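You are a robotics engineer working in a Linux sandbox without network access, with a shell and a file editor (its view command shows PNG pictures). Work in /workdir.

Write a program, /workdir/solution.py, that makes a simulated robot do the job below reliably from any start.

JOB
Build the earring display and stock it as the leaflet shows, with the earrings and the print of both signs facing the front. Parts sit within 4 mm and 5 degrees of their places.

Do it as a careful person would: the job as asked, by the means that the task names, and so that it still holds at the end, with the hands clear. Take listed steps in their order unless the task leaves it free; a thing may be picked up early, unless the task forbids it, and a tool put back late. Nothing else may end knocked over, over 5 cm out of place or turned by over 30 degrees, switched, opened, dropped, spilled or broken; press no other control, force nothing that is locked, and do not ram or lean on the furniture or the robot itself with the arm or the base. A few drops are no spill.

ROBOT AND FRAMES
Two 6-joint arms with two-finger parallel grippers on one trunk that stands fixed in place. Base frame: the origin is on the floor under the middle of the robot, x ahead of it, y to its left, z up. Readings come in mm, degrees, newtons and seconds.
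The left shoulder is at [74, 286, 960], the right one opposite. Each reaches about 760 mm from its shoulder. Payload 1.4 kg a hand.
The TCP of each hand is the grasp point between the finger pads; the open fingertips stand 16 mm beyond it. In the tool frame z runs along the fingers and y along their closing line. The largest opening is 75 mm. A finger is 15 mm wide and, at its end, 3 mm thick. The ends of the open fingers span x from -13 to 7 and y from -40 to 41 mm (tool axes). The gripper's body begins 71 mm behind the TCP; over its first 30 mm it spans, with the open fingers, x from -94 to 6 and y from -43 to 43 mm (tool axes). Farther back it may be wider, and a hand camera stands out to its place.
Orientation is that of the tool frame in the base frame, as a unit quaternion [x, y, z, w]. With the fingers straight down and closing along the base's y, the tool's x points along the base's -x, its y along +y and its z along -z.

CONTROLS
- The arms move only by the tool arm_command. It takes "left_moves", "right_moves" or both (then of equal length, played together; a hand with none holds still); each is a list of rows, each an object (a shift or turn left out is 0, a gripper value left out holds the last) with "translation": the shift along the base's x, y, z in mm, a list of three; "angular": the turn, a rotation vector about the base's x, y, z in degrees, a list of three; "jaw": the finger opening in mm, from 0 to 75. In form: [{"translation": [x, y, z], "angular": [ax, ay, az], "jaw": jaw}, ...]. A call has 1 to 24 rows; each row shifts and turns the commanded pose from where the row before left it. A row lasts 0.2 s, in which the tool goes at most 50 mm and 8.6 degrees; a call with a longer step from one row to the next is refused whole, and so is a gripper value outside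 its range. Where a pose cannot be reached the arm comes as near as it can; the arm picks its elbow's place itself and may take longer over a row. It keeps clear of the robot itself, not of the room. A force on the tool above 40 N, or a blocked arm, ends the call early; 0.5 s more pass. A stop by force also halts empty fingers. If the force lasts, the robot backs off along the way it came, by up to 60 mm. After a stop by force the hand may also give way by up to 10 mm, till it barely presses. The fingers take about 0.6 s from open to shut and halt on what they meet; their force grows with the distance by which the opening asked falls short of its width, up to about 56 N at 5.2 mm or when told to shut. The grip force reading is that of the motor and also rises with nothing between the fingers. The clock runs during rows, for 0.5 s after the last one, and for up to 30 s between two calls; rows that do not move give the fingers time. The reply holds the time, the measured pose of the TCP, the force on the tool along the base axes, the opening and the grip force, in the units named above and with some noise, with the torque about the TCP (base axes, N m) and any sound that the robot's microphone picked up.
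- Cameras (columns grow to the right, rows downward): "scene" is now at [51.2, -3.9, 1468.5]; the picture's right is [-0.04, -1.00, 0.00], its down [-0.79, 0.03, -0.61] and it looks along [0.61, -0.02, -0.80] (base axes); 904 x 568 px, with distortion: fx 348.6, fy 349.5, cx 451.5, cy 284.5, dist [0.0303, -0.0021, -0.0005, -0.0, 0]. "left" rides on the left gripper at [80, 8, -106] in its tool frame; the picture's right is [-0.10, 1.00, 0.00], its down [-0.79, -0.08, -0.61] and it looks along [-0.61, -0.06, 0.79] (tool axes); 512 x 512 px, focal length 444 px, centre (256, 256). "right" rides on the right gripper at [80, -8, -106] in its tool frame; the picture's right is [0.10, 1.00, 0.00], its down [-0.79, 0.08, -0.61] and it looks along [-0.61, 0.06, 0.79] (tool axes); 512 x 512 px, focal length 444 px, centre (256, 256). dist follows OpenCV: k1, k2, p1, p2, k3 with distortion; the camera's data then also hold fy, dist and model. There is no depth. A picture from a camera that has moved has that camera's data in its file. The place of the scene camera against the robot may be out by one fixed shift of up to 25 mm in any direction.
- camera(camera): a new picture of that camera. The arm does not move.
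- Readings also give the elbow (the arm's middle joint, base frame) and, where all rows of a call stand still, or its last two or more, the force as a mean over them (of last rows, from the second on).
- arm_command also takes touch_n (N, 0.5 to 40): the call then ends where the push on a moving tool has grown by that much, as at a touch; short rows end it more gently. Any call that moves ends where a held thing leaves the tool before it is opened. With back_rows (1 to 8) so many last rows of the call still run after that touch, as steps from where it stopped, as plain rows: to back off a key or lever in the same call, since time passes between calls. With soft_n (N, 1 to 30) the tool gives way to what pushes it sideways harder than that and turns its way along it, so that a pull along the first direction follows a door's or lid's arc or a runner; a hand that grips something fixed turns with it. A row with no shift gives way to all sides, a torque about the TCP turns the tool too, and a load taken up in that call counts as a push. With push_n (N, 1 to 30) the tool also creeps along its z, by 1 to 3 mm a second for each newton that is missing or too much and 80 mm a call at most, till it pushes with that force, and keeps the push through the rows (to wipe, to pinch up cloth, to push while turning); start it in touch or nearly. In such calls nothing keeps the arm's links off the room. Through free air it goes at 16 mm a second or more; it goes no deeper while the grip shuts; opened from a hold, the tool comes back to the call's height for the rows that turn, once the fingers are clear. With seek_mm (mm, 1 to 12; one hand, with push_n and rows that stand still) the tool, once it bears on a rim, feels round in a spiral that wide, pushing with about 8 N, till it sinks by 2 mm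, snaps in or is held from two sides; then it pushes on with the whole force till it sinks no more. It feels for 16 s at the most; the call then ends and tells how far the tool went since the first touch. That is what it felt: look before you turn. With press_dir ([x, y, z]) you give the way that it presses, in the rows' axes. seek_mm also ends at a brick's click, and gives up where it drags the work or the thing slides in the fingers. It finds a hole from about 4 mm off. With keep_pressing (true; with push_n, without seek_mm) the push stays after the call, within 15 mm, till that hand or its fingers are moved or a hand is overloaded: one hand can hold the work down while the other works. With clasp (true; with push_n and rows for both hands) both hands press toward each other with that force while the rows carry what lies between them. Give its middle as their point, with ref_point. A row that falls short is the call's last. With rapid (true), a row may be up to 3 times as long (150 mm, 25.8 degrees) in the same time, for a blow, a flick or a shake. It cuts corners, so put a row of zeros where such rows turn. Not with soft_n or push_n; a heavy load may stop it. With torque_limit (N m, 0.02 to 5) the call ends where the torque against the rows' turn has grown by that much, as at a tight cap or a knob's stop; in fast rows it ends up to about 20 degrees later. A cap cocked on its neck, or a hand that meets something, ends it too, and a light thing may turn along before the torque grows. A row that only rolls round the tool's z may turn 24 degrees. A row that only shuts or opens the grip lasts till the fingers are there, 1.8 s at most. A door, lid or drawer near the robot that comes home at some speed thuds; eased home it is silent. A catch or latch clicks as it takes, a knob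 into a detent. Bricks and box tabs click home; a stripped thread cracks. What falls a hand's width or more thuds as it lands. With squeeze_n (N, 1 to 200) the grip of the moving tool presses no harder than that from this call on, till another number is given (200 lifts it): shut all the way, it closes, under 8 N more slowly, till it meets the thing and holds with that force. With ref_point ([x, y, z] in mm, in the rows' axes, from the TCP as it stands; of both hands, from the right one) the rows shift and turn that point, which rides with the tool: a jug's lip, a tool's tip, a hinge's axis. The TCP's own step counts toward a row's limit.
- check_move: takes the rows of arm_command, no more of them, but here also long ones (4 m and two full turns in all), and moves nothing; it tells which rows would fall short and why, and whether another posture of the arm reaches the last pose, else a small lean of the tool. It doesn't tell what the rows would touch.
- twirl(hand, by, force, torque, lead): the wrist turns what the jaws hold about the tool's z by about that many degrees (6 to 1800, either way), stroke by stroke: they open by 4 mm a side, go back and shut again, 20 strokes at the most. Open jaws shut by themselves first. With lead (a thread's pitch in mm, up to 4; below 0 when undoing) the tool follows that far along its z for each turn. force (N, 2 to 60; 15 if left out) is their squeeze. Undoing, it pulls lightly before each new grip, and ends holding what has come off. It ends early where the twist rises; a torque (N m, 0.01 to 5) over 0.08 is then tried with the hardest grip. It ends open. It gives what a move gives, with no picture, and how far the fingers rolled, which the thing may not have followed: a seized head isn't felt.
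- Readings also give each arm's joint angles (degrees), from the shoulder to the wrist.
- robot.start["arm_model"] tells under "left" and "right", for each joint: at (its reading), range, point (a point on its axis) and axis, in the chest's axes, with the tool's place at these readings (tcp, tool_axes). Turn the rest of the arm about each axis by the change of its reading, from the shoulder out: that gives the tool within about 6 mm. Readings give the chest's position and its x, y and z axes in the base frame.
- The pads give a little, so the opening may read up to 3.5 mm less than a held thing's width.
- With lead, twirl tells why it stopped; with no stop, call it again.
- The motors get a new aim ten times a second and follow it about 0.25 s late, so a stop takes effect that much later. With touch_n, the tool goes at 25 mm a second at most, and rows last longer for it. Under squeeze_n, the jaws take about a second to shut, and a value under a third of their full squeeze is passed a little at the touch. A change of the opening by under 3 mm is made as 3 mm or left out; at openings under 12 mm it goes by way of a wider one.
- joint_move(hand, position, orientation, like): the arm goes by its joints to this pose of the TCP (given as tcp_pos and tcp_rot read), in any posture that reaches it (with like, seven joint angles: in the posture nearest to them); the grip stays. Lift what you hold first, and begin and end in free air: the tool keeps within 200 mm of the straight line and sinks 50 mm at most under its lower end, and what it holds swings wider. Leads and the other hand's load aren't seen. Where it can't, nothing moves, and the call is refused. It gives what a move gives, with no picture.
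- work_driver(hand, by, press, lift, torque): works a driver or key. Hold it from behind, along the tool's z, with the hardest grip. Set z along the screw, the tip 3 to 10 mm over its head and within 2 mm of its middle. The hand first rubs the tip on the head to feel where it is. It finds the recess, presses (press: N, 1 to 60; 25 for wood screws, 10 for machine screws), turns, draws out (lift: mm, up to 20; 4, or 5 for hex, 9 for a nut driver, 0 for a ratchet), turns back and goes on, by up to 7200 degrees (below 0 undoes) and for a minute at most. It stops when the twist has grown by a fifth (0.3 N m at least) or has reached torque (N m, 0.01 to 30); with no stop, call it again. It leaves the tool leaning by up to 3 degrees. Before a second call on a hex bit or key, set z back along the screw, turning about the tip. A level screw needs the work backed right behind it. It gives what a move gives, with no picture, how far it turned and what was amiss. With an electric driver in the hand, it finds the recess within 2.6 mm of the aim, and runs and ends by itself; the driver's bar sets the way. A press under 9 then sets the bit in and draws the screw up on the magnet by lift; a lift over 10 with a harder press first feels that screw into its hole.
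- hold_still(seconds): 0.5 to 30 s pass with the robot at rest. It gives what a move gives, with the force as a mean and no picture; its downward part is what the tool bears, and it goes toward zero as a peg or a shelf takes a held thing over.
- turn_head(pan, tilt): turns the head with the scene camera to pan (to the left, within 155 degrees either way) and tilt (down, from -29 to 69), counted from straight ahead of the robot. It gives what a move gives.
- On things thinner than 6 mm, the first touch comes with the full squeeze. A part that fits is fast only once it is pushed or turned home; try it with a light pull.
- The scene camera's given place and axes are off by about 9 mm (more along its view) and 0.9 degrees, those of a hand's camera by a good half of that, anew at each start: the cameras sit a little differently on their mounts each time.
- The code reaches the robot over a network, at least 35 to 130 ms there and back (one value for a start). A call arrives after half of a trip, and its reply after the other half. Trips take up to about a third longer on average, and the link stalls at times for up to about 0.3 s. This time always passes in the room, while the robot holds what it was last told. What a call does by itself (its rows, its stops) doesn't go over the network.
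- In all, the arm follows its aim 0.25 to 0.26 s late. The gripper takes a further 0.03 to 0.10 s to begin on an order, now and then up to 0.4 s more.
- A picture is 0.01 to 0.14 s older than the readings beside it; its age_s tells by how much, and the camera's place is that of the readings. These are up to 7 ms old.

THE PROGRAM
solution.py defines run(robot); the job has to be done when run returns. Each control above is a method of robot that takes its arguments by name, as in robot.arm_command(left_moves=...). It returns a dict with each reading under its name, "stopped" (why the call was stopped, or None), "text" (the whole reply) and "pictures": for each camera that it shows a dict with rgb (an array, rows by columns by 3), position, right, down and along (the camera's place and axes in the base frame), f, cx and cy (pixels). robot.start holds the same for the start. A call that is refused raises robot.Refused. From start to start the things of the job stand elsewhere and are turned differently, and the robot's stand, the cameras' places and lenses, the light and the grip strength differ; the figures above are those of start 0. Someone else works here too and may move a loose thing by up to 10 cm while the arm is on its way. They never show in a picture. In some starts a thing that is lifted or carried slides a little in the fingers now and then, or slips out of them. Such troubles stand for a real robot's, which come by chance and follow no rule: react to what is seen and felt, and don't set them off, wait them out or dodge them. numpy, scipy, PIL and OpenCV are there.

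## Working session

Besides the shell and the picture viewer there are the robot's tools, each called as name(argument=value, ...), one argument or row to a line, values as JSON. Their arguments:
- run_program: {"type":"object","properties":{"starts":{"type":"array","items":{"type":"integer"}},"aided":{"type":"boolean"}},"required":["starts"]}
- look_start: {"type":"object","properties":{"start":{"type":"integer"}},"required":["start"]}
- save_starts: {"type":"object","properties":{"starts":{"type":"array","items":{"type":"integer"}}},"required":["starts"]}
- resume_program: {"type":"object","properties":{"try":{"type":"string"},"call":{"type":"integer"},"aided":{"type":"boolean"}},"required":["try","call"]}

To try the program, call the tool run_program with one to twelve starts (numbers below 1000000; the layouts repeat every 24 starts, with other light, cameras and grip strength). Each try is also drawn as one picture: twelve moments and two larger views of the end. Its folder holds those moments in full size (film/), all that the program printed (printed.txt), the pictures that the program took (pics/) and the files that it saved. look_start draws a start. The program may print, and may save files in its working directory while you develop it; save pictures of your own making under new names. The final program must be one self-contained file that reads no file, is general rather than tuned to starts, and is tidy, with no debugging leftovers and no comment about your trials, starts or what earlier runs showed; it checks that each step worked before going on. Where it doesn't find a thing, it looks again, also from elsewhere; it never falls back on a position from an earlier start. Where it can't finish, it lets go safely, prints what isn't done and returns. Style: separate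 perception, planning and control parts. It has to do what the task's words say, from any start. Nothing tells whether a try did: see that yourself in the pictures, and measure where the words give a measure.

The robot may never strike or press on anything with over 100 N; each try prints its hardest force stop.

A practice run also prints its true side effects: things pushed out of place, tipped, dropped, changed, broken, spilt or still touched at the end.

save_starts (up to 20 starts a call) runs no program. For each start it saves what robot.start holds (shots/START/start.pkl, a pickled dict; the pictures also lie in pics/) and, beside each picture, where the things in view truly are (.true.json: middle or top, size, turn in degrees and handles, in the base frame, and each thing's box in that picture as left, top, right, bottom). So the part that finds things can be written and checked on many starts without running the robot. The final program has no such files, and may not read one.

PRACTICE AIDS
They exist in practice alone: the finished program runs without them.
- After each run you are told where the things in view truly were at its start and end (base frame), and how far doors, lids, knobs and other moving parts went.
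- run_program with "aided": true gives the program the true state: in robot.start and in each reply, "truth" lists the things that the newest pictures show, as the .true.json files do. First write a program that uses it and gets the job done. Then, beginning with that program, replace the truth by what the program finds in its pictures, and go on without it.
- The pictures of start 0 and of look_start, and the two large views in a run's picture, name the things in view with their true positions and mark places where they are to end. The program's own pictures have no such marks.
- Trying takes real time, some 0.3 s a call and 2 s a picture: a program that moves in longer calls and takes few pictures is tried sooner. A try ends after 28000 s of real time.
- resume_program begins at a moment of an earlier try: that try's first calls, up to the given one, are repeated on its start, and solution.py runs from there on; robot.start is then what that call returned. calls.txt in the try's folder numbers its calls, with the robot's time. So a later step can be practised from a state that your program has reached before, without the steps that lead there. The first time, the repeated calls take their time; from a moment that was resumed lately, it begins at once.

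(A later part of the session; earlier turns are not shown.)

```bash
cd /workdir/dev; cat src/f_planning.py; grep -n "LEAN_BIAS\|CARD_LEAN\|FORK_" src/*
```

```text
# ======================================================================================
# Planning: clearance, routes, viewpoints and grips
# ======================================================================================

FAR = 45.
JAW_PLAY = 16.
STAND_OFF, LIFT = 32., 30.
FORK_OPEN, FORK_SHUT, FORK_DEPTH = 27., 4.5, 9.
ROBOT_BODY = Shape([((-300, -470, 0), (163, 470, 852)), ((-100, -60, 0), (90, 60, 1600))], [])


def room_to_body(hand, postures, opening):
    points, radii = arm_cloud(hand, postures, opening)
    return (ROBOT_BODY.distance(points.reshape(-1, 3)).reshape(len(postures), -1) - radii)[:, :-4].min(1)


class Space:
    """Everything that one arm, and what it holds, could run into."""

    def __init__(self, belief, hand, fence, ignore=(), alone=False):
        self.belief, self.hand = belief, hand
        held = belief.riders(hand)
        self.load = np.vstack([np.zeros((0, 3))] + [carry(belief.relative(name, hand), shape_of(name).points[::3])
                                                    for name in held if name not in ignore])
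        self.solids = [(shape_of(name), inverse(belief.world(name)))
                       for name in belief.things() if name not in held and name not in ignore]
        self.solids += [(fence, np.eye(4)), (ROBOT_BODY, np.eye(4))]
        self.top = belief.world('table')[2, 3]
        self.balls, self.radii = np.zeros((0, 3)), np.zeros(0)
        if not alone:
            self.avoid_other_arm(belief.true_joints(OTHER[hand]))

    def avoid_other_arm(self, q):
        other = OTHER[self.hand]
        balls, radii = arm_cloud(other, q, self.belief.opening[other])
        keep = (radii > 0) | (np.arange(len(radii)) % 7 == 0)
        self.balls, self.radii = np.vstack([self.balls, balls[keep]]), np.r_[self.radii, radii[keep] + 14]

    def cloud(self, postures, opening):
        points, radii = arm_cloud(self.hand, postures, opening)
        return (np.concatenate([carry(tool_pose(self.hand, postures), self.load), points], 1),
                np.r_[np.zeros(len(self.load)), radii])

    def room_to_other_arm(self, postures, opening):
        points, radii = self.cloud(postures, opening)
        keep = (radii > 0) | (np.arange(len(radii)) % 5 == 0)
        apart = cdist(points[:, keep].reshape(-1, 3), self.balls) - self.radii
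        return (apart.min(1, initial=FAR + 60).reshape(len(postures), -1) - radii[keep]).min(1)

    def room(self, points, radii):
        """The least distance to the table and the solids, up to FAR, for each of many clouds of balls."""
        every, every_radius = points.reshape(-1, 3), np.tile(radii, len(points))
        room = np.minimum(every[:, 2] - self.top - every_radius + 4 * (every_radius == 0), FAR)
        for shape, to_shape in self.solids:
            local = carry(to_shape, every)
            near = (np.abs(local - shape.middle) - shape.size / 2).max(1) - every_radius < room
            if shape is ROBOT_BODY:
                near &= np.tile(np.arange(len(radii)) < len(radii) - 4, len(points))
            room[near] = np.minimum(room[near], shape.distance(local[near]) - every_radius[near])
        return room.reshape(len(points), -1).min(1)

    def clearance(self, postures, opening):
        room = self.room(*self.cloud(postures, opening))
        return np.minimum(room, self.room_to_other_arm(postures, opening)) if len(self.balls) else room

    def slack(self, postures):
        """By how many degrees the joints are from their limits, and the elbow from the robot's neck."""
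        elbow = np.abs(arm_links(self.hand, postures)[2][..., :2])
        to_neck = length((elbow - ROBOT_BODY.high[1, :2]).clip(0)) - 55
        return np.minimum(joint_slack(self.belief.as_read(self.hand, postures)), to_neck / 4)

    def reach(self, tools):
        return self.slack(joints_for(self.hand, tools))


JOINT_COST = np.array([8, 8, 7, 4, 3, 2.])


def travel(q0, q1):
    """Roughly how far the hand goes between two postures."""
    return length((q1 - q0) * JOINT_COST)


def route(space, start, goal, opening):
    """Postures to go through, by straight moves of the joints, from start to goal."""
    ends = np.array([start, goal])
    end_room, end_places = space.clearance(ends, opening), tool_pose(space.hand, ends)[:, :3, 3]
    for margin in (28, 18, 10, 6):
        def free(a, b):
            postures = np.linspace(a, b, int(travel(a, b) / 14) + 2)
            away = cdist(tool_pose(space.hand, postures)[:, :3, 3], end_places)
            needed = np.minimum(margin, (end_room - 2 + .25 * (away - 8).clip(0)).min(1))
            return all((space.clearance(postures[k::4], opening) > needed[k::4]).all() for k in range(min(4, len(postures))))

        path = [start, goal] if free(start, goal) else detour(space, start, goal, free)
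        if path:
            k = 0
            while k < len(path) - 2:
                if free(path[k], path[k + 2]):
                    del path[k + 1]
                else:
                    k += 1
            return path[1:]
    raise NoWay(f'no free way for the {space.hand} arm')


def detour(space, start, goal, free):
    """Grows a tree of free moves from each end, mostly upward and back, until the two meet."""
    trees = [[start]], [[goal]]
    for attempt in range(160):
        tree, other_tree = trees[attempt % 2], trees[1 - attempt % 2]
        branch = tree[0 if attempt < 16 else RANDOM.integers(len(tree))]
        lift = pose(RANDOM.normal((-25, 0, 55), 10 + min(attempt, 45)))
        q = joints_for(space.hand, lift @ tool_pose(space.hand, branch[-1]))
        q[3:] += RANDOM.normal(0, min(attempt / 2, 18), 3)
        q[2] = max(q[2], JOINT_LOW[2] + 6)
        if attempt > 16 and attempt % 6 < 2:
            q = branch[-1] + RANDOM.uniform(0, .6, 6) ** 2 * (PARKED[space.hand] - branch[-1])
        if space.slack(q) < 1 or not free(branch[-1], q):
            continue
        tree.append(branch + [q])
        for other in sorted(other_tree, key=lambda path: travel(path[-1], q))[:2] + other_tree[-1:]:
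            if free(q, other[-1]):
                path = tree[-1] + other[::-1]
                return path[::-1] if attempt % 2 else path
    return None


def viewpoints(space, target, opening, near=170, far=380):
    """Free postures from which the hand's camera has the target in the open part of its picture."""
    count = 12000
    heading, down = RANDOM.uniform(-130, 130, count), RANDOM.uniform(8, 80, count)
    angles = np.c_[heading, down + 90, RANDOM.normal(90, 22, count)]
    aside = np.c_[RANDOM.normal(8, 6, count), RANDOM.normal(0, 6, count)]
    sight = Rotation.from_euler('ZYZ', angles, degrees=True)
    cameras = np.tile(np.eye(4), (count, 1, 1))
    cameras[:, :3, :3] = (sight * Rotation.from_euler('XY', -aside, degrees=True)).as_matrix()
    cameras[:, :3, 3] = target - sight.apply(Z) * RANDOM.uniform(near, far, (count, 1))
    postures = joints_for(space.hand, cameras @ inverse(space.belief.local[f'{space.hand} camera']))
    postures, free = postures[(space.slack(postures) > 5) & (np.abs(postures[:, 4]) < 70)], []
    for first in range(0, len(postures), 150):
        if len(free) < 60:
            free += list(postures[first:first + 150][space.clearance(postures[first:first + 150], opening) > 24])
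    return free[:60]


def foresee(belief, hand, q, names):
    """The belief as sure as it would be after a picture from this posture, and how many dots that would show."""
    belief = belief.copy()
    belief.set_joints(hand, belief.as_read(hand, q))
    spots = dots_of_things(belief, [View(belief, hand)], names)
    information = spots.by_state.T * (.35 * spots.weight) @ spots.by_state
    belief.cov = np.linalg.solve(np.eye(len(information)) + belief.cov @ information, belief.cov)
    return belief, len(spots.weight)


def doubt_after(belief, hand, q, names, concern):
    belief, count = foresee(belief, hand, q, names)
    rows = concern(belief)
    return np.sqrt(np.trace(rows @ belief.cov @ rows.T)) * (1 + 40 / (10 + count))


def ranked_views(space, target, names, concern, **distances):
    """Postures for a look at the named things, the most telling first."""
    belief, hand = space.belief, space.hand
    postures = viewpoints(space, target, belief.opening[hand], **distances)
    here = belief.true_joints(hand)
    return sorted(postures, key=lambda q: doubt_after(belief, hand, q, names, concern) * (1 + travel(here, q) / 5000))


def pinch(point, tilt, across, flip):
    """Tool pose that pinches a plate along 'across', leaning in its plane, with the lowest fingertip corner at point."""
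    along = np.cross(across, Z)
    z = np.sin(tilt * RAD) * along - np.cos(tilt * RAD) * Z
    y = flip * across
    return pose(point - TIP * z + 6 * abs(np.sin(tilt * RAD)) * Z, np.c_[np.cross(y, z), y, z])


@functools.cache
def grips_for(kind):
    """Tool poses in the part's own axes, and their costs."""
    shape = SHAPES[kind]
    if kind == 'side':
        grips = [(pinch(np.array([0, y, z]), -tilt, X, -1), np.hypot(y - 28, z - 55) / 25 + abs(tilt - 40) / 25)
                 for tilt in (20, 30, 40, 50, 60, 70) for y, z in ((35, 75), (25, 55), (10, 52), (-5, 48), (-12, 36))]
    else:
        bite, offsets, reach = {'card': (14, (0, -8, 8), 8), 'price': (14, (0, -8, 8), 8),
                                'header': (20, (0, -20, 20, -40, 40, -60, 60), 25),
                                'shelf': (10, (0, -15, 15, -30, 30, -45, 45), 20)}[kind]
        grips = [(pinch(np.array([x, 0, shape.size[2] - bite]), tilt, Y, flip), abs(x) / reach + abs(tilt) / 15)
                 for x in offsets for tilt in range(-56, 57, 8) for flip in (1, -1)]
    poses, costs = (np.array(column) for column in zip(*grips))
    points, radii = hand_cloud(np.array([poses, poses @ shift(z=-STAND_OFF)]), thickness_of(kind) + JAW_PLAY)
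    room = (shape.distance(points.reshape(-1, 3)).reshape(points.shape[:-1]) - radii).min((0, 2))
    return poses[room > 3.5], (costs + 3 / room.clip(3.5))[room > 3.5]


def fetching(belief, name, grips):
    """The tool poses on the way of picking a thing up, each with the play of the jaws there."""
    tools = belief.world(name) @ grips
    return [(tools, JAW_PLAY), (tools @ shift(z=-STAND_OFF), JAW_PLAY), (shift(z=LIFT) @ tools, 0)]


def delivering(goals, grips):
    tools = goals[..., None, :, :] @ grips
    return [(some, 0) for some in tools[:-1]] + [(tools[-1], JAW_PLAY), (tools[-1] @ shift(z=-STAND_OFF), JAW_PLAY)]


def awkwardness(space, thickness, stages, costs):
    """Adds to the grips' costs how near they come to the joints' limits and to things; infinite if too near."""
    costs = costs.copy()
    postures = [joints_for(space.hand, tools) for tools, _ in stages]
    for slack in map(space.slack, postures):
        costs += np.where(slack > 1.5, 3 / slack.clip(1.5), np.inf)
    for some, (_, play) in zip(postures, stages):
        able = np.isfinite(costs)
        if able.any():
            room = space.clearance(some[able], thickness + play)
            costs[able] += np.where(room > 3.5, 3 / room.clip(3.5), np.inf)
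    return costs


def easiest(belief, fence, name, thickness, poses, stages, costs):
    """The cost, hand and tool pose that do best through all stages."""
    choices = []
    for hand in HANDS:
        total = awkwardness(Space(belief, hand, fence, ignore=[name], alone=True), thickness, stages, costs)
        choices.append((total.min(), hand, poses[total.argmin()]))
    return min(choices, key=lambda choice: choice[0])


def choose_grip(belief, fence, name, goals, toe=(0, 0, 0)):
    """The cost, hand and grip that suit best both where a thing is and at the goals; near its toe if possible."""
    poses, costs = grips_for(kind_of(name))
    return easiest(belief, fence, name, thickness_of(name), poses,
                   fetching(belief, name, poses) + delivering(np.array(goals), poses),
                   costs + length(poses[:, :2, 3] - toe[:2]) / 70)


def choose_play(space, thickness, tool):
    """How much wider than a thing the jaws open, to have about as much room outside as inside."""
    postures = joints_for(space.hand, np.array([tool @ shift(z=-back) for back in (7, 20, STAND_OFF)]))
    return max(JAW_PLAY + np.arange(0, 17, 4), key=lambda play: min(play / 2, space.clearance(postures, thickness + play).min()))


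def way_out(space, tool, opening):
    """Where to draw the hand back to, in the plane of its pads: clear of all things, and along its fingers if that will do."""
    angles, ways = grid(range(-60, 61, 20), (STAND_OFF, 1.5 * STAND_OFF)).T
    steps = -np.c_[np.sin(angles * RAD), 0 * angles, np.cos(angles * RAD)] * ways[:, None]
    tools = np.array([[tool @ pose(share * step) for share in (.25, .5, .75, 1)] for step in steps])
    postures = joints_for(space.hand, tools)
    merit = space.clearance(postures.reshape(-1, 6), opening).reshape(-1, 4).clip(max=6).sum(1)
    merit += space.clearance(postures[:, -1], 0).clip(max=12) + 2 * space.slack(postures).min(1).clip(max=1)
    return tools[(merit - np.abs(angles) / 15 - ways / 12).argmax(), -1]


def choose_fork(belief, fence, card):
    """The cost, hand and pose, in the upright card's axes, of open fingers that straddle its top.

    Under the header the hand has to lean to the front.
    """
    point = Z * (SHAPES['card'].size[2] - FORK_DEPTH)
    cases = grid(range(-40, 41, 8), (1, -1), range(0, 21, 4))
    poses = np.array([turn_about(point + Z * FORK_DEPTH / 2, X, lean) @ pinch(point, tilt, Y, flip) for tilt, flip, lean in cases])
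    here = belief.world(belief.parent[card]) @ upright(belief, card)
    stages = [(shift(z=height) @ here @ poses, 0) for height in (0, STAND_OFF)]
    return easiest(belief, fence, card, FORK_OPEN, poses, stages, np.abs(cases[:, 0]) / 20 + cases[:, 2] / 20)
src/b_models.py:291:CARD_LEAN, LEAN_BIAS = 6., .6
src/d_vision.py:273:    for lean in np.linspace(-CARD_LEAN, CARD_LEAN, 7):
src/d_vision.py:282:    return lean - LEAN_BIAS
src/f_planning.py:8:FORK_OPEN, FORK_SHUT, FORK_DEPTH = 27., 4.5, 9.
src/f_planning.py:262:    point = Z * (SHAPES['card'].size[2] - FORK_DEPTH)
src/f_planning.py:264:    poses = np.array([turn_about(point + Z * FORK_DEPTH / 2, X, lean) @ pinch(point, tilt, Y, flip) for tilt, flip, lean in cases])
src/f_planning.py:267:    return easiest(belief, fence, card, FORK_OPEN, poses, stages, np.abs(cases[:, 0]) / 20 + cases[:, 2] / 20)
src/h_skills.py:199:        self.go(hand, arm.posture_for(shift(z=STAND_OFF) @ place() @ fork), FORK_OPEN)
src/h_skills.py:201:        for height in (FORK_DEPTH + 5, 0):
src/h_skills.py:210:            come_to(place() @ shift(y=FORK_PAST * np.sign(lean)) @ fork, .7)
src/h_skills.py:211:            arm.set_jaw(FORK_SHUT + FORK_DEPTH * abs(fork[2, 1]), squeeze=5)
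src/h_skills.py:218:            arm.set_jaw(FORK_OPEN)
src/h_skills.py:224:LEAN_ALLOWED, FORK_PAST = 3.9, .6
```

```bash
cd /workdir/dev; cat src/c_belief.py; sed -n 1,175p src/b_models.py
```

```text
# ======================================================================================
# Perception: what is believed about the robot and the things
# ======================================================================================

JOINT_OFFSET_SPREAD = np.array([.9, .9, 1.4, 2.2, 1.8, 2.3])
TOOL_SPREAD = np.array([1.3, 1.3, 1.3, .25, .25, .25])
MOUNT_SPREAD = np.array([4, 4, 4, .3, .3, .3])
BACKLASH = np.array([.1, 0, 0, 0, .05, .05])
PLAY = np.array([.13, .07, .07, .15, .15, .2])
FLEX = np.array([.06, .06, .08, .5, .5, .5]) / 1000
FORCE_SPREAD = np.array([1.2, 1.2, 2.5])
SCENE_SPREAD = np.array([12, 12, 14, .7, .7, .7])
BENCH_HEIGHT, BENCH_SPREAD = 740., 6.


def lying(place, yaw):
    """Spread of a thing that lies flat on the table."""
    return np.array([place, place, .03, .01, .01, yaw])


# How much each kind of part moves in its seat when the display is touched.
SHIFTINESS = {'base': lying(.15, .05), 'side': [.15, .3, .05, .05, .5, .1], 'shelf': [.4, .4, .1, .2, .05, .15],
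              'card': [.2, .1, .05, .7, .05, .1], 'price': [.1, .1, .05, .3, .05, .1], 'header': [.5, .3, .1, .5, .05, .1]}


class Belief:
    """A tree of poses with one joint Gaussian error (an extended Kalman filter).

    The six numbers of '<hand> arm' are the offsets of its joint readings.  '<hand>' is the
    tool, whose own small error fades as the arm moves, and '<hand> camera' rides on it.
    """

    def __init__(self):
        self.parent, self.local, self.rows = {}, {}, {}
        self.cov = np.zeros((0, 0))
        self.read, self.offset, self.lost_motion, self.opening = {}, {}, {}, {}
        self.put('table', None, shift(z=BENCH_HEIGHT), [0, 0, BENCH_SPREAD, 0, 0, 0])
        self.put('head', None, np.eye(4), np.zeros(6))
        self.put('scene camera', 'head', np.eye(4), SCENE_SPREAD)
        for hand in HANDS:
            self.offset[hand], self.lost_motion[hand] = np.zeros(6), np.zeros(6)
            self.put(f'{hand} arm', None, np.eye(4), JOINT_OFFSET_SPREAD)
            self.put(hand, f'{hand} arm', np.eye(4), TOOL_SPREAD)
            self.put(f'{hand} camera', hand, MOUNT[hand], MOUNT_SPREAD)

    def copy(self):
        twin = object.__new__(Belief)
        twin.__dict__ = {key: value.copy() for key, value in self.__dict__.items()}
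        return twin

    def adopt(self, other):
        self.__dict__ = other.__dict__

    def things(self):
        return [name for name in self.parent if kind_of(name) in SHAPES]

    def riders(self, name):
        """Everything that stands in, or is held by, the named thing or hand."""
        direct = [other for other in self.things() if self.parent[other] == name]
        return direct + [rider for other in direct for rider in self.riders(other)]

    def family(self, name):
        """The thing that stands on the table or is in a hand, with all that rides on it."""
        while self.parent[name] not in ('table', *HANDS):
            name = self.parent[name]
        return [name] + self.riders(name)

    def true_joints(self, hand):
        q = self.read[hand]
        return q + self.offset[hand] + sag(hand, q) + self.lost_motion[hand]

    def as_read(self, hand, q):
        return q - self.offset[hand] - sag(hand, q)

    def world(self, name):
        if name.endswith(' arm'):
            return tool_pose(name[:-4], self.true_joints(name[:-4]))
        parent = self.parent[name]
        return self.world(parent) @ self.local[name] if parent else self.local[name]

    def spot(self, name):
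        return spot_of(self.world(name))

    def on_table(self, spots):
        return flat(spots, self.local['table'][2, 3])

    def relative(self, name, frame):
        return inverse(self.world(frame)) @ self.world(name)

    def sensitivity(self, name, frame=None):
        """How the pose, absolute or against a frame, changes with the whole state."""
        if frame:
            return self.sensitivity(name) - transfer(self.relative(name, frame)) @ self.sensitivity(frame)
        parent = self.parent[name]
        J = transfer(self.local[name]) @ self.sensitivity(parent) if parent else np.zeros((6, len(self.cov)))
        J[:, self.rows[name]] = jacobian(name[:-4], self.true_joints(name[:-4])) if name.endswith(' arm') \
            else np.eye(6)
        return J

    def spread(self, name, frame=None):
        J = self.sensitivity(name, frame)
        return np.sqrt(np.einsum('ij,jk,ik->i', J, self.cov, J).clip(0))

    def put(self, name, parent, local, spread):
        """Sets a pose afresh, forgetting what was known of it."""
        if name not in self.rows:
            self.rows[name] = slice(len(self.cov), len(self.cov) + 6)
            self.cov = np.pad(self.cov, (0, 6))
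        self.parent[name], self.local[name] = parent, local
        self.cov[self.rows[name]] = self.cov[:, self.rows[name]] = 0
        self.loosen(name, spread)

    def loosen(self, name, spread, about=(0, 0, 0)):
        """Allows for a thing having shifted, and turned about a point of its own."""
        root = transfer(inverse(pose(about))) * spread
        self.cov[self.rows[name], self.rows[name]] += root @ root.T

    def allow_slip(self, name, amount):
        """Allows for a held thing having slid and turned between the pads."""
        across = X if kind_of(name) == 'side' else Y
        self.loosen(name, amount * np.r_[.6 - .55 * across, .1 + 1.2 * across], inverse(self.local[name])[:3, 3])

    def loosen_together(self, changes):
        """Allows for several things having made these changes in step."""
        change = np.zeros(len(self.cov))
        for name, own in changes.items():
            change[self.rows[name]] = own
        self.cov += np.outer(change, change)

    def strain(self, hand, point):
        """Allows for the arm having bent under a change of the force at a point."""
        bending = FLEX[:, None] * leverage(hand, self.true_joints(hand), point)[:, :3] * FORCE_SPREAD
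        self.loosen_joints(hand, np.c_[bending, np.diag(PLAY)])
        self.loosen(hand, .3 * TOOL_SPREAD)

    def loosen_joints(self, hand, changes):
        root = jacobian(hand, self.true_joints(hand)) @ changes
        self.cov[self.rows[hand], self.rows[hand]] += root @ root.T

    def hand_over(self, name, parent):
        """Hangs a thing on another parent without moving it."""
        F = np.eye(len(self.cov))
        F[self.rows[name]] = self.sensitivity(name, parent)
        self.local[name], self.parent[name] = self.relative(name, parent), parent
        self.cov = F @ self.cov @ F.T

    def moved(self, name, spot):
        """The belief as it would be with a thing lying elsewhere."""
        twin = self.copy()
        twin.parent[name], twin.local[name] = 'table', flat(spot)
        return twin

    def swap_ends(self, name):
        """Calls the other end of a symmetrical thing its right one."""
        signs = np.ones(len(self.cov))
        signs[self.rows[name]] = -1, -1, 1, -1, -1, 1
        self.local[name], self.cov = self.local[name] @ turn(Z, 180), self.cov * np.outer(signs, signs)

    def set_joints(self, hand, q):
        step = q - self.read.get(hand, q)
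        self.read[hand] = q
        self.lost_motion[hand] = np.clip(self.lost_motion[hand] - step, -BACKLASH, BACKLASH)
        moved = max(0, length(step) - .1)
        keep = np.exp(-moved / 40 - .03 * min(moved, 1))
        self.local[hand] = nudge(keep * gap(np.eye(4), self.local[hand]))
        self.cov[self.rows[hand]] *= keep
        self.cov[:, self.rows[hand]] *= keep
        self.loosen(hand, TOOL_SPREAD * np.sqrt(1 - keep ** 2))
        self.loosen_joints(hand, np.diag(keep * np.minimum(np.abs(step), PLAY)))

    def changed(self, change):
        twin = self.copy()
        for name, rows in self.rows.items():
            if name.endswith(' arm'):
                twin.offset[name[:-4]] = self.offset[name[:-4]] + change[rows]
            elif np.abs(change[rows]).max() > 1e-6:
                twin.local[name] = self.local[name] @ nudge(change[rows])
        return twin

    def cov_root(self):
        values, vectors = np.linalg.eigh(self.cov)
        return (vectors * np.sqrt(values.clip(0)))[:, values > 1e-7]

    def sighted(self, name, spot, camera):
        """Takes in that a camera sees a thing lie at a spot; that spot shares in the camera's error."""
        self.put(name, 'table', flat(spot), lying(100, 20))
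        eye = self.relative(camera, name)[:3, 3]
        J = self.sensitivity(name, camera)
        self.take_in(np.vstack([J[:2] - np.outer(eye[:2] / eye[2], J[2]), J[5]]), np.zeros(3), (3, 3, 1.4))

    def take_in(self, J, surprise, spread):
        """Takes in measurements that change by J with the state and are off what was believed by a surprise."""
        gain = np.linalg.solve(J @ self.cov @ J.T + np.diag(np.square(spread)), J @ self.cov).T
        self.cov = self.cov - gain @ J @ self.cov
        self.adopt(self.changed(gain @ surprise))
# ======================================================================================
# Model of the robot
# ======================================================================================
# Joints: heading, shoulder, elbow, wrist pitch, wrist yaw, roll.

HANDS = ('left', 'right')
SIGN = {'left': 1, 'right': -1}
OTHER = {'left': 'right', 'right': 'left'}
ROOT = {hand: np.array([60., 300 * SIGN[hand], 960]) for hand in HANDS}
SHOULDER_OUT, UPPER_ARM, FOREARM, WRIST, ELBOW_SET = 20., 264., 252.24, 74., 13.76
HUB = np.array([-44., 0, -166.3])
JOINT_LOW = np.array([-110, -80, 24, -87, -87, -117.])
JOINT_HIGH = np.array([110, 115, 168, 87, 87, 117.])
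PARKED = {'left': np.array([52, -9, 107, 72, 0, 0.]), 'right': np.array([-22, -18, 112, 76, 0, 0.])}
MOUNT = {'left': nudge([79.6, 7.7, -106.2, -28.43, -31.34, 91.76]),
         'right': nudge([79.6, -7.7, -106.2, -30.57, -27.72, 81.08])}
FOCAL, PIXELS = 444.4, 512
TIP = 15.
WIDE_OPEN = 75.


def arm_links(hand, q):
    """Tool pose, and the shoulder, elbow, wrist and wrist motor, for one or many postures."""
    heading, shoulder, elbow, pitch, yaw, roll = np.moveaxis(np.radians(q), -1, 0)[..., None]
    out = np.cos(heading) * X + np.sin(heading) * Y
    side = np.cos(heading) * Y - np.sin(heading) * X

    def lean(angle):
        return np.sin(angle) * out + np.cos(angle) * Z

    at_shoulder = ROOT[hand] + SHOULDER_OUT * out
    at_elbow = at_shoulder + UPPER_ARM * lean(shoulder)
    at_wrist = at_elbow + FOREARM * lean(shoulder + elbow - ELBOW_SET * RAD)
    link, inward = lean(shoulder + elbow + pitch), lean(shoulder + elbow + pitch + np.pi / 2)
    hub = at_wrist + WRIST * link
    z = np.cos(yaw) * link + np.sin(yaw) * side
    across = np.cos(yaw) * side - np.sin(yaw) * link
    x = np.cos(roll) * inward + np.sin(roll) * across
    y = np.cos(roll) * across - np.sin(roll) * inward
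    T = np.zeros(x.shape[:-1] + (4, 4))
    T[..., :3, :] = np.stack([x, y, z, hub - HUB[0] * x - HUB[2] * z], -1)
    T[..., 3, 3] = 1
    return T, at_shoulder, at_elbow, at_wrist, hub - 68 * inward


def tool_pose(hand, q):
    return arm_links(hand, q)[0]


def joints_for(hand, T):
    """The posture for one or many tool poses; the elbow goes below its range if out of reach."""
    x, z = T[..., :3, 0], T[..., :3, 2]
    hub = T[..., :3, 3] + T[..., :3, :3] @ HUB - ROOT[hand]
    heading = np.arctan2(hub[..., 1], hub[..., 0])[..., None]
    out = np.cos(heading) * X + np.sin(heading) * Y
    side = np.cos(heading) * Y - np.sin(heading) * X
    pitch = np.arctan2((z * out).sum(-1), z[..., 2]) % (2 * np.pi)
    yaw = np.arcsin(np.clip((z * side).sum(-1), -1, 1))
    r = (hub * out).sum(-1) - WRIST * np.sin(pitch) - SHOULDER_OUT
    h = hub[..., 2] - WRIST * np.cos(pitch)
    cosine = (r * r + h * h - UPPER_ARM ** 2 - FOREARM ** 2) / (2 * UPPER_ARM * FOREARM)
    bend = np.arccos(np.clip(cosine, -1, 1)) - np.maximum(cosine - 1, 0)
    shoulder = np.arctan2(r, h) - np.arctan2(FOREARM * np.sin(bend), UPPER_ARM + FOREARM * np.cos(bend))
    elbow = bend + ELBOW_SET * RAD
    inward = np.cos(pitch)[..., None] * out - np.sin(pitch)[..., None] * Z
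    roll = np.arctan2((x * np.cross(z, inward)).sum(-1), (x * inward).sum(-1))
    return np.degrees(np.stack([heading[..., 0], shoulder, elbow, pitch - shoulder - elbow, yaw, roll], -1))


def joint_slack(q):
    """Degrees to the nearest limit; the last ones of the elbow add little reach and count less."""
    bent = q[..., 2] - JOINT_LOW[2]
    return np.minimum(np.minimum(q - JOINT_LOW, JOINT_HIGH - q).min(-1), bent * (bent.clip(0) + 20) / 100)


def jacobian(hand, q):
    """Change of the tool pose for one degree of each joint."""
    T = tool_pose(hand, np.vstack([q, q + 1e-3 * np.eye(6)]))
    D = inverse(T[0]) @ T[1:]
    return np.vstack([D[:, :3, 3].T, np.array([D[:, 2, 1], D[:, 0, 2], D[:, 1, 0]]) / RAD]) * 1e3


def within_limits(hand, q, low, high):
    """The posture between limits that comes nearest to the tool pose of another; the tool rather leans than falls short."""
    tool, weights = tool_pose(hand, q), np.array([1, 1, 1, 1.5, 1.5, 1.5])
    free = np.ones(6, bool)
    while not ((q >= low) & (q <= high)).all():
        free &= (q > low) & (q < high)
        q = q.clip(low, high)
        for _ in range(2):
            J = (jacobian(hand, q) * weights[:, None])[:, free]
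            q[free] += np.linalg.solve(J.T @ J + .1 * np.eye(free.sum()), J.T @ (gap(tool_pose(hand, q), tool) * weights))
    return q


def leverage(hand, q, point):
    """The joint torques, in N mm, for a force at a point and a torque."""
    T, J = tool_pose(hand, q), jacobian(hand, q)
    turning = (T[:3, :3] @ J[3:]).T
    return np.c_[(T[:3, :3] @ J[:3]).T / RAD + np.cross(turning, point - T[:3, 3]), turning]


def sag(hand, q):
    """How far the links give under their own weight, which the motors do not read."""
    T, _, elbow, wrist, _ = arm_links(hand, q)
    out = np.stack([np.cos(q[..., 0] * RAD), np.sin(q[..., 0] * RAD)], -1)
    palm = T[..., :3, 3] + T[..., :3, :3] @ [-28, 0, -119]
    r = [((p - ROOT[hand])[..., :2] * out).sum(-1) for p in (elbow, wrist, palm)]
    give = np.zeros(q.shape)
    give[..., 1] = 6e-4 * (1.2 * r[0] + .9 * r[1] + r[2])
    give[..., 3] = 4e-3 * (r[2] - r[1])
    return give


# A finger in tool axes, y counted outward from its pad: rows of (z, x from, x to, thickness).
FINGER = np.array([[15, -5.5, 6.5, 2.7], [-13, -31, 6.5, 7.5], [-52, -91, 6.5, 24], [-68, -93, 7, 28]])
PALM = grid((-84, 3), (-43, 43), (-90, -55))


def finger_points():
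    points = []
    for a, b in zip(FINGER, FINGER[1:]):
        for z, x0, x1, thick in dots(a, b, 6 if a[0] > 0 else 13)[int(a[0] < 0):]:
            points += [(x0, 0, z), (x1, 0, z), *dots((x0, thick, z), (x1, thick, z), 11)]
    return np.array(points)


FINGER_POINTS = finger_points()
HAND_BALLS = np.array([*[(x, y, -78, 14) for x in (-73, -54, -35, -15) for y in (-32, -11, 11, 32)],
                       *[(-44, 0, z, 31) for z in range(-105, -200, -18)], (-83, 0, -100, 19),
                       *[(x, 0, -128, 9) for x in range(-5, 80, 12)], (88, 0, -117, 25)], float)


def finger_pair(points, opening):
    outward = points + (0, opening / 2, 0)
    return [outward, outward * (1, -1, 1)]


def arm_balls(hand, q):
    """Centres and radii of balls that cover the links behind the hand."""
    _, shoulder, elbow, wrist, motor = arm_links(hand, q)
    centres = [motor, *np.linspace(wrist, elbow, 7), *np.linspace(elbow, shoulder, 5)[1:]]
    return np.stack(centres, -2), np.array([46, 45, 36, 36, 38, 40, 44, 52, 44, 44, 46, 55.])


def hand_cloud(tool, opening):
    """Centres and radii of balls that stand for the hand."""
    fingers = np.vstack(finger_pair(FINGER_POINTS, opening))
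    return carry(tool, np.vstack([fingers, HAND_BALLS[:, :3]])), np.r_[np.zeros(len(fingers)), HAND_BALLS[:, 3]]


def arm_cloud(hand, q, opening):
    (points, radii), (links, link_radii) = hand_cloud(tool_pose(hand, q), opening), arm_balls(hand, q)
    return np.concatenate([points, links], -2), np.r_[radii, link_radii]


def hand_hulls(opening):
    """Convex pieces, in tool axes, of the fingers and the palm."""
    rings = [grid((x0, x1), (0, thick), (z,)) for z, x0, x1, thick in FINGER]
    return [PALM] + [hull for a, b in zip(rings, rings[1:]) for hull in finger_pair(np.vstack([a, b]), opening)]


# ======================================================================================
# Models of the parts
# ======================================================================================
# A part's origin is the middle of its underside; x runs to the viewer's right, y to the back.

class Shape:
    """Boxes for clearance and occlusion, and dots along the edges that a camera can see."""

    def __init__(self, boxes, edges):
        self.low, self.high = np.array(boxes, float).transpose(1, 0, 2)
        self.bounds = np.array([self.low.min(0), self.high.max(0)])
        self.middle, self.size = self.bounds.mean(0), self.bounds[1] - self.bounds[0]
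        rows = []
```

```bash
cd /workdir/dev; cat st1.py; python3 st1.py 028_start50 | head -70; sed -n 225,313p src/b_models.py
```

```text
import re,sys,glob
for run in sys.argv[1:]:
    f=glob.glob('/workdir/runs/%s*/say.txt'%run)[0]; out=[]
    for l in open(f):
        if ' STAND ' in l: out.append(l.split()[0]+' c'+l.split()[3]+l.split()[4][0]+':')
        elif out and ' lean card' in l:
            m=re.search(r'card \d (\S+) T\[(\d+),.*/(\d+)$',l.strip())
            if m: out[-1]+=' %s/%s'%(m[1][:4].rstrip('.'),m[3])
        elif out and 'pushed' in l: out[-1]+='(%.1f)'%float(l.split()[2])
        elif out and l.split()[1:2] in(['shut'],['open'],['back'],['push']): out[-1]+=' '+''.join(l.split()[1:])[:9]
        elif 'LEANS' in l: out.append(l.strip())
    print(run); print('\n'.join(out))
028_start50
746 LEANS [4.9, 5.1, 5.3, 5.3, 5.1, 5.1] ['/6', '/6', '/6', '/6', '/6', '/6']
746 c2l: 5.34/6 7.23/6 7.26/6 shut8.10 1.73/0 open 7.25/6 shut8.10 None/2 open -4.0/6 shut8.20 None/0 open 7.06/6 shut8.50 -4.2/6 None/6 open
791 c1l: 7.06/6 6.93/6 7.11/6 shut8.50 2.25/0 1.37/1 open 7.40/6 shut8.10 -3.4/6 -3.8/6 -3.1/6 open -3.4/6
821 c3l: 6.39/6 7.08/6 7.28/6 shut6.20 -1.9/4 open -3.2/6
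839 c6l: 7.18/6 7.13/6 7.02/6 shut6.60 3.52/2 3.13/2 2.97/2 open 6.84/6 shut5.30 2.18/1 open 6.75/6 shut6.50 -4.9/6 -4.9/6 2.73/2 open 6.73/6 shut7.00 2.72/2 -2.4/3 -2.6/3 open
889 c4l: 6.38/6 6.31/6 6.31/6 shut6.10 -2.9/4 -2.8/4 3.11/2 open -6.1/6 shut6.10 -0.0/0 open -5.2/6 shut6.20 3.39/3 3.36/3 -0.3/0 open 6.01/6 shut4.90 1.94/1 open
930 c5l: -6.0/6 -6.0/6 -6.1/6 shut5.10 1.39/1 open 6.02/6 shut5.30 -1.0/1 open None/6 shut4.50 0.21/1 open 1.76/1
955 LEANS [-4.9, -4.8, -5.2, 1.6, 1.4, -5.2] ['/6', '/6', '/6', '/1', '/1', '/6']
955 c2l: -4.8/6 -4.9/6 -4.9/6 shut8.30 5.65/5 3.43/3 -0.3/1 open 6.45/6 shut6.80 None/3 open None/3 shut7.00 -2.2/5 -1.1/4 open -3.1/6
989 c1l: -3.0/6
991 c3l: -4.2/6 -4.3/6 -4.2/6 shut7.90 1.80/0 open 7.18/6 shut5.90 3.36/1 1.41/1 open 7.32/6 shut5.60 -1.0/4 open -5.2/6 shut6.50 1.54/0 open
1024 c6l: -4.9/6 -5.0/6 -5.8/6 shut6.20 0.41/0 open -2.7/3
1044 LEANS [-4.9, -4.8, 6.1, 6.2, 1.7, -2.5] ['/6', '/6', '/6', '/6', '/1', '/3']
1044 c2l: -4.7/6 -4.7/6 -4.7/6 shut6.20 1.32/0 open 1.57/0
1056 c1l: -3.0/6
1058 c3l: 6.57/6 7.43/6 7.76/6 shut7.70 -1.1/4 open -1.2/4
1074 c4l: 6.07/6 6.10/6 6.08/6 shut5.50 None/1 open -4.9/6 shut4.80 5.44/5 1.73/2 open 5.75/6 shut5.60 -5.1/6 -4.4/5 -2.8/4 open 2.94/2
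1115 LEANS [-4.7, 6.9, -2.6, 3.2, 1.2, -4.4] ['/6', '/6', '/4', '/2', '/0', '/6']
1115 c2l: 6.87/6 6.94/6 6.91/6 shut7.20 None/5 open -2.9/5
1129 c1l: -3.0/6
1131 c6l: -4.7/6 -4.8/6 -4.9/6 shut6.40 -4.7/6 -2.6/4 -2.3/3 open 2.07/1
1158 LEANS [-4.9, -3.4, -4.4, 3.2, 1.2, 1.9] ['/6', '/5', '/4', '/2', '/0', '/1']
1158 c1l: -4.7/6 -4.7/6 -4.8/6 shut8.70 0.79/1 open 6.64/6 shut7.50 -4.2/5 -4.3/5 -2.2/3 open 2.89/2
1181 c3l: -4.1/4 -4.3/4 -4.2/4 shut7.50 3.78/3 5.24/3 0.91/1 open 7.16/6 shut6.40 -1.0/3 open -1.2/3
1212 LEANS [5.5, -4.6, -1.2, 6.5, 1.2, 7.1] ['/6', '/6', '/3', '/6', '/0', '/6']
1212 c2l: -4.5/6 -4.3/6 -4.4/6 shut6.80 None/4 open -4.2/6 shut7.40 2.36/0 1.48/0 open 7.31/6 shut8.80 -4.1/6 None/6 open -4.1/6 shut7.30 1.49/1 open
1253 c1l: 7.53/6 7.17/6 7.06/6 shut8.70 -4.3/6 -4.4/6 -2.8/5 open -4.3/6 shut7.40 -3.8/5 -2.8/5 -1.0/3 open -4.3/6 shut8.70 2.47/1 3.27/1 1.67/0 open -4.2/6 shut7.30 -2.2/4 -2.2/4 -2.2/4 open
1307 c6l: 6.68/6 6.69/6 6.68/6 shut6.80 2.12/1 open 2.35/2
1320 c4l: 6.20/6 6.34/6 6.40/6 shut4.90 None/3 open 5.85/6 shut5.90 2.98/1 -0.8/2 open -1.2/3
1344 LEANS [-4.6, 7.2, -3.1, -2.1, 1.4, 2.2] ['/6', '/6', '/4', '/3', '/0', '/2']
1344 c2l: 6.79/6 6.98/6 6.85/6 shut7.70 None/1 open 7.11/6 shut7.50 None/3 open 7.32/6 shut7.20 None/4 open -2.6/4
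1374 c1l: 7.04/6 7.26/6 7.24/6 shut8.50 -3.3/5 -3.1/5 1.89/0 open 7.19/6 shut6.80 -3.9/6 -3.2/5 -3.1/5 open 3.23/1
1414 LEANS [3.2, -4.3, -6.1, 5.9, 0.1, 6.0] ['/1', '/6', '/6', '/6', '/0', '/6']
1414 c2l: -4.3/6 -4.2/6 -4.3/6 shut6.80 -4.3/6 -2.5/4 -2.0/4 open -4.3/6 shut7.30 -4.0/5 -2.0/4 open -4.3/6 shut8.60 4.00/3 0.98/0 open 7.08/6 shut7.30 -4.2/6 -2.4/4 -0.1/2 open
1463 c3l: -5.4/6 -3.5/6
1469 c6l: 6.76/6 6.78/6 6.83/6 shut4.90 1.22/1 open 6.71/6 shut5.90 -0.7/2 open 2.03/1
1488 c4l: 6.27/6 6.36/6 6.35/6 shut5.30 3.63/3 -0.1/0 open 6.32/6 shut4.80 3.23/3 2.61/2 0.61/0 open 0.75/0
1518 LEANS [1.7, 7.0, -4.8, 0.6, 1.0, 2.8] ['/0', '/6', '/6', '/0', '/0', '/1']
1518 c2l: 6.92/6 7.24/6 7.22/6 shut7.20 None/6 open -4.2/6 shut6.40 4.94/3 3.29/2 0.53/1 open 7.22/6 shut6.90 5.17/3 -0.7/3 open -0.6/3
1551 c3l: -5.4/6 -4.2/6 -4.1/6 shut5.90 1.18/1 open 7.03/6 shut5.70 -0.6/3 open -3.1/6
1575 LEANS [-4.5, -1.4, -4.2, 5.9, 0.1, 3.6] ['/6', '/3', '/6', '/6', '/0', '/2']
1575 c1l: -4.4/6 -4.4/6 -4.4/6 shut7.40 3.73/2 2.28/0 0.65/1 open 7.24/6 shut6.80 -2.6/5 -1.5/4 open -4.2/6 shut7.40 -1.0/3 open -4.1/6 shut6.80 1.48/1 open
1617 c3l: -4.9/6 -4.9/6 -4.1/6 shut5.60 -0.4/2 open 7.20/6 shut6.50 -3.0/5 -2.7/5 -1.1/4 open -3.9/6 shut6.60 2.37/0 2.61/0 1.52/1 open 7.67/6 shut6.50 -3.8/6 -3.3/6 -1.0/4 open
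1663 c4l: 5.93/6 5.81/6 5.85/6 shut5.50 -1.2/1 open 5.94/6 shut5.30 3.23/3 -0.7/0 open 5.37/6 shut5.10 4.62/4 None/0 open -0.6/1
1696 LEANS [1.3, 6.8, -4.6, 0.8, -0.8, 3.6] ['/0', '/6', '/6', '/1', '/0', '/2']
1696 c2l: 6.81/6 7.17/6 6.97/6 shut8.20 -0.4/2 open 6.95/6 shut8.50 -2.6/4 -2.6/4 0.87/1 open -4.2/6 shut6.80 2.09/0 open 7.14/6 shut7.50 -3.1/5 -2.5/4 1.87/0 open
1745 c3l: -6.7/6 -6.8/6 -6.7/6 shut6.10 3.94/1 1.41/1 open 7.61/6 shut6.10 -0.7/4 open -3.0/6
1769 LEANS [1.7, 1.8, -4.0, -0.7, -0.8, 7.5] ['/0', '/0', '/6', '/0', '/0', '/6']
1769 c3l: -4.0/6 -4.2/6 -4.2/6 shut6.20 -0.9/3 open -4.2/6 shut7.20 7.37/6 -0.3/3 open -0.3/3
1789 c6l: 7.66/6 7.52/6 7.56/6 shut6.40 3.31/1 -0.2/2 open 7.43/6 shut6.80 5.91/4 -0.5/0 open 5.99/6 shut5.60 5.36/5 -2.4/2 -4.5/2 open -0.9/0
1825 LEANS [1.9, 1.7, -6.6, 0.6, -0.1, -0.6] ['/0', '/0', '/6', '/0', '/0', '/0']
1825 c3l: -6.5/6 -6.4/6 -6.6/6 shut7.20 1.46/2 open 3.78/6
1845 LEANS [2.0, 2.0, 5.4, 0.6, 0.6, 5.3] ['/0', '/0', '/6', '/0', '/0', '/6']
1845 c3l: 6.63/6 6.78/6 6.78/6 shut6.20 -4.8/6 -4.7/6 -2.9/5 open 5.72/6 shut6.60 None/2 open 6.95/6 shut7.50 -4.5/6 -4.4/6 -2.8/5 open -4.5/6 shut5.20 -0.1/1 open
1887 c6l: 6.76/6 6.73/6 6.57/6 shut5.60 6.67/6 3.39/3 2.85/2 open 6.44/6 shut6.00 -0.5/1 open 6.40/6 shut6.00 -2.0/3 open 6.36/6 shut6.00 -2.3/3 0.66/0 open
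def plate_edges(outline, half):
    """The edges of a plate whose outline runs clockwise as seen from the side that 'half', half its thickness, points to."""
    across, ways = half / length(half), np.roll(outline, -1, 0) - outline
    normals = np.cross(across, ways / length(ways)[:, None])
    edges = []
    for k, point in enumerate(outline):
        edges += [(point + way * half, point + ways[k] + way * half, normals[k], way * across, False) for way in (1, -1)]
        if np.cross(ways[k - 1], ways[k]) @ across < 0:
            edges.append((point - half, point + half, normals[k - 1], normals[k], False))
    return edges


SIDE_X, SIDE_Y, PRICE_Y, CARD_X = 85., 17., -80., 37.
STEP_FRONT = (-72, -29.4, 13.1, 53.1)
STEP_TOP = (31.8, 73.8, 115.8)
TENON_Y, TENON_LENGTH, TENON_HEIGHT = (-52, -9.6, 32.8), 14.8, 12.
NOTCH_Y, NOTCH_WIDTH, NOTCH_FLOOR, POST_TOP = 63.3, 6.5, 199.5, 215.
HALVING_WIDTH, HALVING_DEPTH = 8., 12.


def stepped_side():
    outline, boxes = [(-72, 0)], []
    for front, back, top, middle in zip(STEP_FRONT, STEP_FRONT[1:], STEP_TOP, TENON_Y):
        a, b, tip = middle - TENON_LENGTH / 2, middle + TENON_LENGTH / 2, top + TENON_HEIGHT
        outline += [(front, top), (a, top), (a, tip), (b, tip), (b, top), (back, top)]
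        boxes += [((-3, front, 0), (3, 72, top)), ((-3, a, top), (3, b, tip))]
    front, a, b = STEP_FRONT[3], NOTCH_Y - NOTCH_WIDTH / 2, NOTCH_Y + NOTCH_WIDTH / 2
    outline += [(front, POST_TOP), (a, POST_TOP), (a, NOTCH_FLOOR), (b, NOTCH_FLOOR), (b, POST_TOP),
                (72, POST_TOP), (72, 0)]
    boxes += [((-3, front, 0), (3, 72, NOTCH_FLOOR)), ((-3, front, 0), (3, a, POST_TOP)),
              ((-3, b, 0), (3, 72, POST_TOP))]
    return Shape(boxes, plate_edges(np.c_[np.zeros(len(outline)), outline], 3 * X))


def header_sign():
    a, b, outline = SIDE_X - HALVING_WIDTH / 2, SIDE_X + HALVING_WIDTH / 2, []
    for x0, x1 in ((-b, -a), (a, b)):
        outline += [(x0, 0), (x0, HALVING_DEPTH), (x1, HALVING_DEPTH), (x1, 0)]
    outline += [(110, 0), (110, 44), (-110, 44), (-110, 0)]
    boxes = [((x0, -2.5, z), (x1, 2.5, 44)) for x0, x1, z in ((-110, 110, HALVING_DEPTH), (-110, -b, 0), (-a, a, 0), (b, 110, 0))]
    return Shape(boxes, plate_edges(np.insert(outline, 1, 0, axis=1), 2.5 * Y))


# Slots as (x, y, width, depth).
SLOTS = {'base': [(-SIDE_X, SIDE_Y, 7, 146), (SIDE_X, SIDE_Y, 7, 146), (0, PRICE_Y, 52, 3)],
         'shelf': [(-SIDE_X, 0, 7, 17), (SIDE_X, 0, 7, 17), (-CARD_X, 0, 57, 3), (CARD_X, 0, 57, 3)]}
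SHAPES = {
    'base': block(230, 200, 20, SLOTS['base']),
    'side': stepped_side(),
    'shelf': block(200, 36, 12, SLOTS['shelf']),
    'card': block(55, 2, 60),
    'price': block(50, 2, 42),
    'header': header_sign(),
    'side rest': block(130, 165, 14),
    'card rest': block(260, 250, 18),
}

# How the parts come: name, rest, and place in that rest.
SUPPLY = [('side 1', 'side rest', shift(-40, 0, 4)), ('side 2', 'side rest', shift(40, 0, 4)),
          *[(f'card {3 * row + column + 1}', 'card rest', shift(87 * (column - 1), 70 * row - 105.5, 4))
            for row in range(2) for column in range(3)],
          ('price', 'card rest', shift(0, 35, 4)), ('header', 'card rest', shift(0, 105.5, 4))]
SIDES, SHELVES, CARDS = ([f'{kind} {k + 1}' for k in range(count)] for kind, count in (('side', 2), ('shelf', 3), ('card', 6)))
# The leaflet's cards, left and right, from the bottom shelf up.
STOCK = (('pink', 'teal'), ('white', 'pink'), ('teal', 'white'))
SLOT_DEPTH = {'side': 12., 'price': 12., 'card': 9.}
CARD_LEAN, LEAN_BIAS = 6., .6


def kind_of(name):
    return name.rstrip(' 0123456789')


def shape_of(name):
    return SHAPES[kind_of(name)]


def thickness_of(name):
    return shape_of(name).size[:2].min()


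def apart(name, spots, other, other_spot):
    """The widest gap, seen from above, between a thing at many spots and another thing; below zero if they overlap."""
    def one_way(box, visitor, T):
        points = carry(T, shape_of(visitor).footprint())[..., :2]
        return (np.maximum(points.min(-2), -points.max(-2)) - shape_of(box).size[:2] / 2).max(-1)

    return np.maximum(one_way(other, name, inverse(flat(other_spot)) @ flat(spots)),
                      one_way(name, other, flat(spots * (0, 0, -1)) @ flat((other_spot - spots * (1, 1, 0)))))
```

```bash
cd /workdir/dev; ls ../runs | tail -15; python3 st1.py 027_start5 027_start32 | cut -c1-330 | head -60
```

```text
020_start37
020_start61
021_start2
022_start13
023_start13
024_start13
025_start13
026_start2
026_start5
027_start26
027_start32
027_start5
028_start27
028_start31
028_start50
027_start5
837 LEANS [5.0, 4.8, 5.3, 5.6, 5.7, 5.1] ['/6', '/6', '/6', '/6', '/6', '/6']
837 c1l: 6.25/6 6.52/6 6.50/6 5.98/5(-9.0) -0.6/1(-4.7) -5.1/6(-3.2) -4.9/6
857 c2l: 6.24/6 6.46/6 6.63/6 6.12/5(-7.7) 4.43/2(-4.7) -1.3/3(-1.5) -1.4/3(-1.5) -4.6/6(-1.2) -4.1/6
880 c6l: 5.81/6 6.08/6 6.15/6 3.59/4(-6.2) 1.53/2(-3.9) 1.13/0(-2.6) -4.7/6(0.7) -4.6/6
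901 c3l: 5.96/6 6.29/6 6.75/6 -0.5/0(-2.1) -0.5/0(-2.1) None/3(0.2) -0.9/3
918 c4l: 5.98/6 5.99/6 6.08/6 5.11/5(-7.1) 3.32/2(-5.2) -0.5/2(-1.9) -4.4/6(-0.5) -5.0/6
938 c5l: 6.07/6 6.17/6 6.14/6 0.78/0(-3.9) 0.66/0(-2.5) -1.0/2(-1.0) -1.0/2(-1.0) -2.3/3(-0.4) -2.8/3
960 LEANS [-5.3, -5.4, -2.9, -4.8, -2.5, -6.2] ['/6', '/6', '/3', '/6', '/3', '/6']
960 c2l: -6.5/6 None/6 -7.4/10 None/22(-14.1) None/23(-8.0) -8.0/23(-4.1) -6.6/22(-1.6) -5.6/21(-0.9) -5.2/20(-0.4) 3.82/12(8.6) None/6
987 c1l:
998 LEANS [5.4, 5.9, 6.0, -5.1, -2.6, -5.9] ['/6', '/6', '/6', '/6', '/3', '/6']
998 c2l: 1.49/6
1002 c1l: -5.0/6
1005 c3l: 6.38/6 6.58/6 6.68/6 1.10/1(-2.1) -0.6/1(-0.2) -0.7/1(-0.0) -5.1/6(1.9) -5.1/6
1025 c6l: -4.9/6 -4.9/6 -4.9/6 -2.7/4(-3.0) 6.07/6(-1.9) 5.87/6
1039 c4l: -5.2/6 -5.1/6 -5.8/6 -2.1/2(-1.5) 5.91/6(-0.3) 6.05/6
1055 LEANS [-6.0, -6.2, -6.2, 6.2, -1.2, 5.9] ['/6', '/6', '/6', '/6', '/3', '/6']
1055 c2l: -6.0/6 -6.6/7 -7.1/14 None/29(-14.5) None/28(-12.5) None/28(-12.5) None/26(-11.3) None/22(62.0) -8.0/22
1078 c1l:
027_start32
744 LEANS [-6.8, -6.8, -7.6, 5.4, 5.5, 4.6] ['/6', '/6', '/6', '/6', '/6', '/6']
744 c2l: -6.8/6 -7.2/8 5.88/6 5.88/6(-7.3) 5.78/6
758 c1l: 6.11/6
761 c3l: -7.0/6 -6.8/6 -6.9/6 6.47/6(2.5) 6.80/6
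773 c6l: 6.66/6 6.89/6 7.03/6 1.45/0(-3.8) -0.1/2(-1.9) -0.1/2(-1.9) -4.3/6(0.2) -4.2/6
791 c5l: 5.45/6 5.38/6 5.33/6 1.44/2(-3.2) -0.7/0(-1.0) -0.7/0(-1.0) -2.9/2(0.6) 0.20/1
809 c4l: 3.44/6
814 LEANS [6.5, 6.4, 7.0, 5.0, -0.8, -4.7] ['/6', '/6', '/6', '/6', '/1', '/6']
814 c2l: 6.35/6 6.42/6 7.01/6 3.24/2(-5.3) 1.06/1(-2.6) -4.8/6(0.3) -4.7/6
830 c1l: 6.84/6 6.91/6 7.04/6 1.78/0(-4.2) -0.1/1(-2.0) -0.7/1(-0.7) -6.3/6(2.3) -6.4/6
848 c3l: 6.96/6 7.14/6 7.54/6 1.26/1(-3.3) -0.5/3(-1.7) None/6(1.0) -4.8/6
864 c6l: -4.9/6 -6.2/6 -6.3/6 5.62/6(-1.8) 5.64/6
876 c4l: 3.70/6
883 LEANS [-5.5, -6.3, -6.4, 5.2, -0.7, 5.8] ['/6', '/6', '/6', '/6', '/0', '/6']
883 c2l: -6.2/6 None/6 None/6 3.50/6(-1.5) 5.36/6
898 c1l: 5.96/6
901 c3l: -6.1/6 -6.2/6 -6.2/6 6.10/6(4.0) 6.69/6
916 c6l: 6.91/6 6.95/6 6.49/6 3.54/2(-5.6) -0.7/1(-0.9) -2.6/3(0.5) -0.5/0
932 c4l: 5.65/6 5.59/6 5.72/6 2.89/3(-4.6) -0.3/0(-1.7) -2.6/2(0.3) -0.1/0
950 LEANS [6.2, 6.4, 4.9, -1.3, -0.8, -1.0] ['/6', '/6', '/6', '/0', '/0', '/0']
950 c2l: 6.33/6 6.41/6 7.00/6 1.78/0(-3.9) None/2(0.3) 3.66/4
965 c1l: 5.88/6 6.71/6 6.52/6 5.26/4(-7.2) 1.11/0(-3.1) -0.1/1(-2.2) -4.8/6(0.7) -6.6/6
984 c3l: 6.38/6 6.93/6 6.41/4 5.72/3(-8.0) 1.34/1(-3.4) None/2(-2.1) None/3(-1.7) None/6(0.1) -4.5/6
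1007 LEANS [-5.5, 4.2, -4.6, 0.1, -0.1, 1.4] ['/6', '/4', '/6', '/0', '/0', '/0']
1007 c2l: 4.22/4 4.70/4 5.65/4 0.04/0(-2.3) -2.6/3(0.3) -2.5/3
1023 c1l: None/6 None/6 None/6 3.92/6(-0.3) 5.96/6
1035 c3l: -6.2/6 -6.1/6 -6.1/6 -3.1/3(-4.1) 1.16/1(0.6) None/1(5.0) 3.74/2
1053 LEANS [6.5, -2.5, 3.6, -0.1, -0.1, 1.7] ['/6', '/3', '/2', '/0', '/0', '/0']
1053 c1l: 6.56/6 6.89/6 7.03/6 None/2(-1.1) None/3(-0.3) -2.5/3
1069 LEANS [-2.6, -2.7, 3.3, 1.0, 0.8, 1.3] ['/3', '/3', '/2', '/0', '/0', '/0']
```

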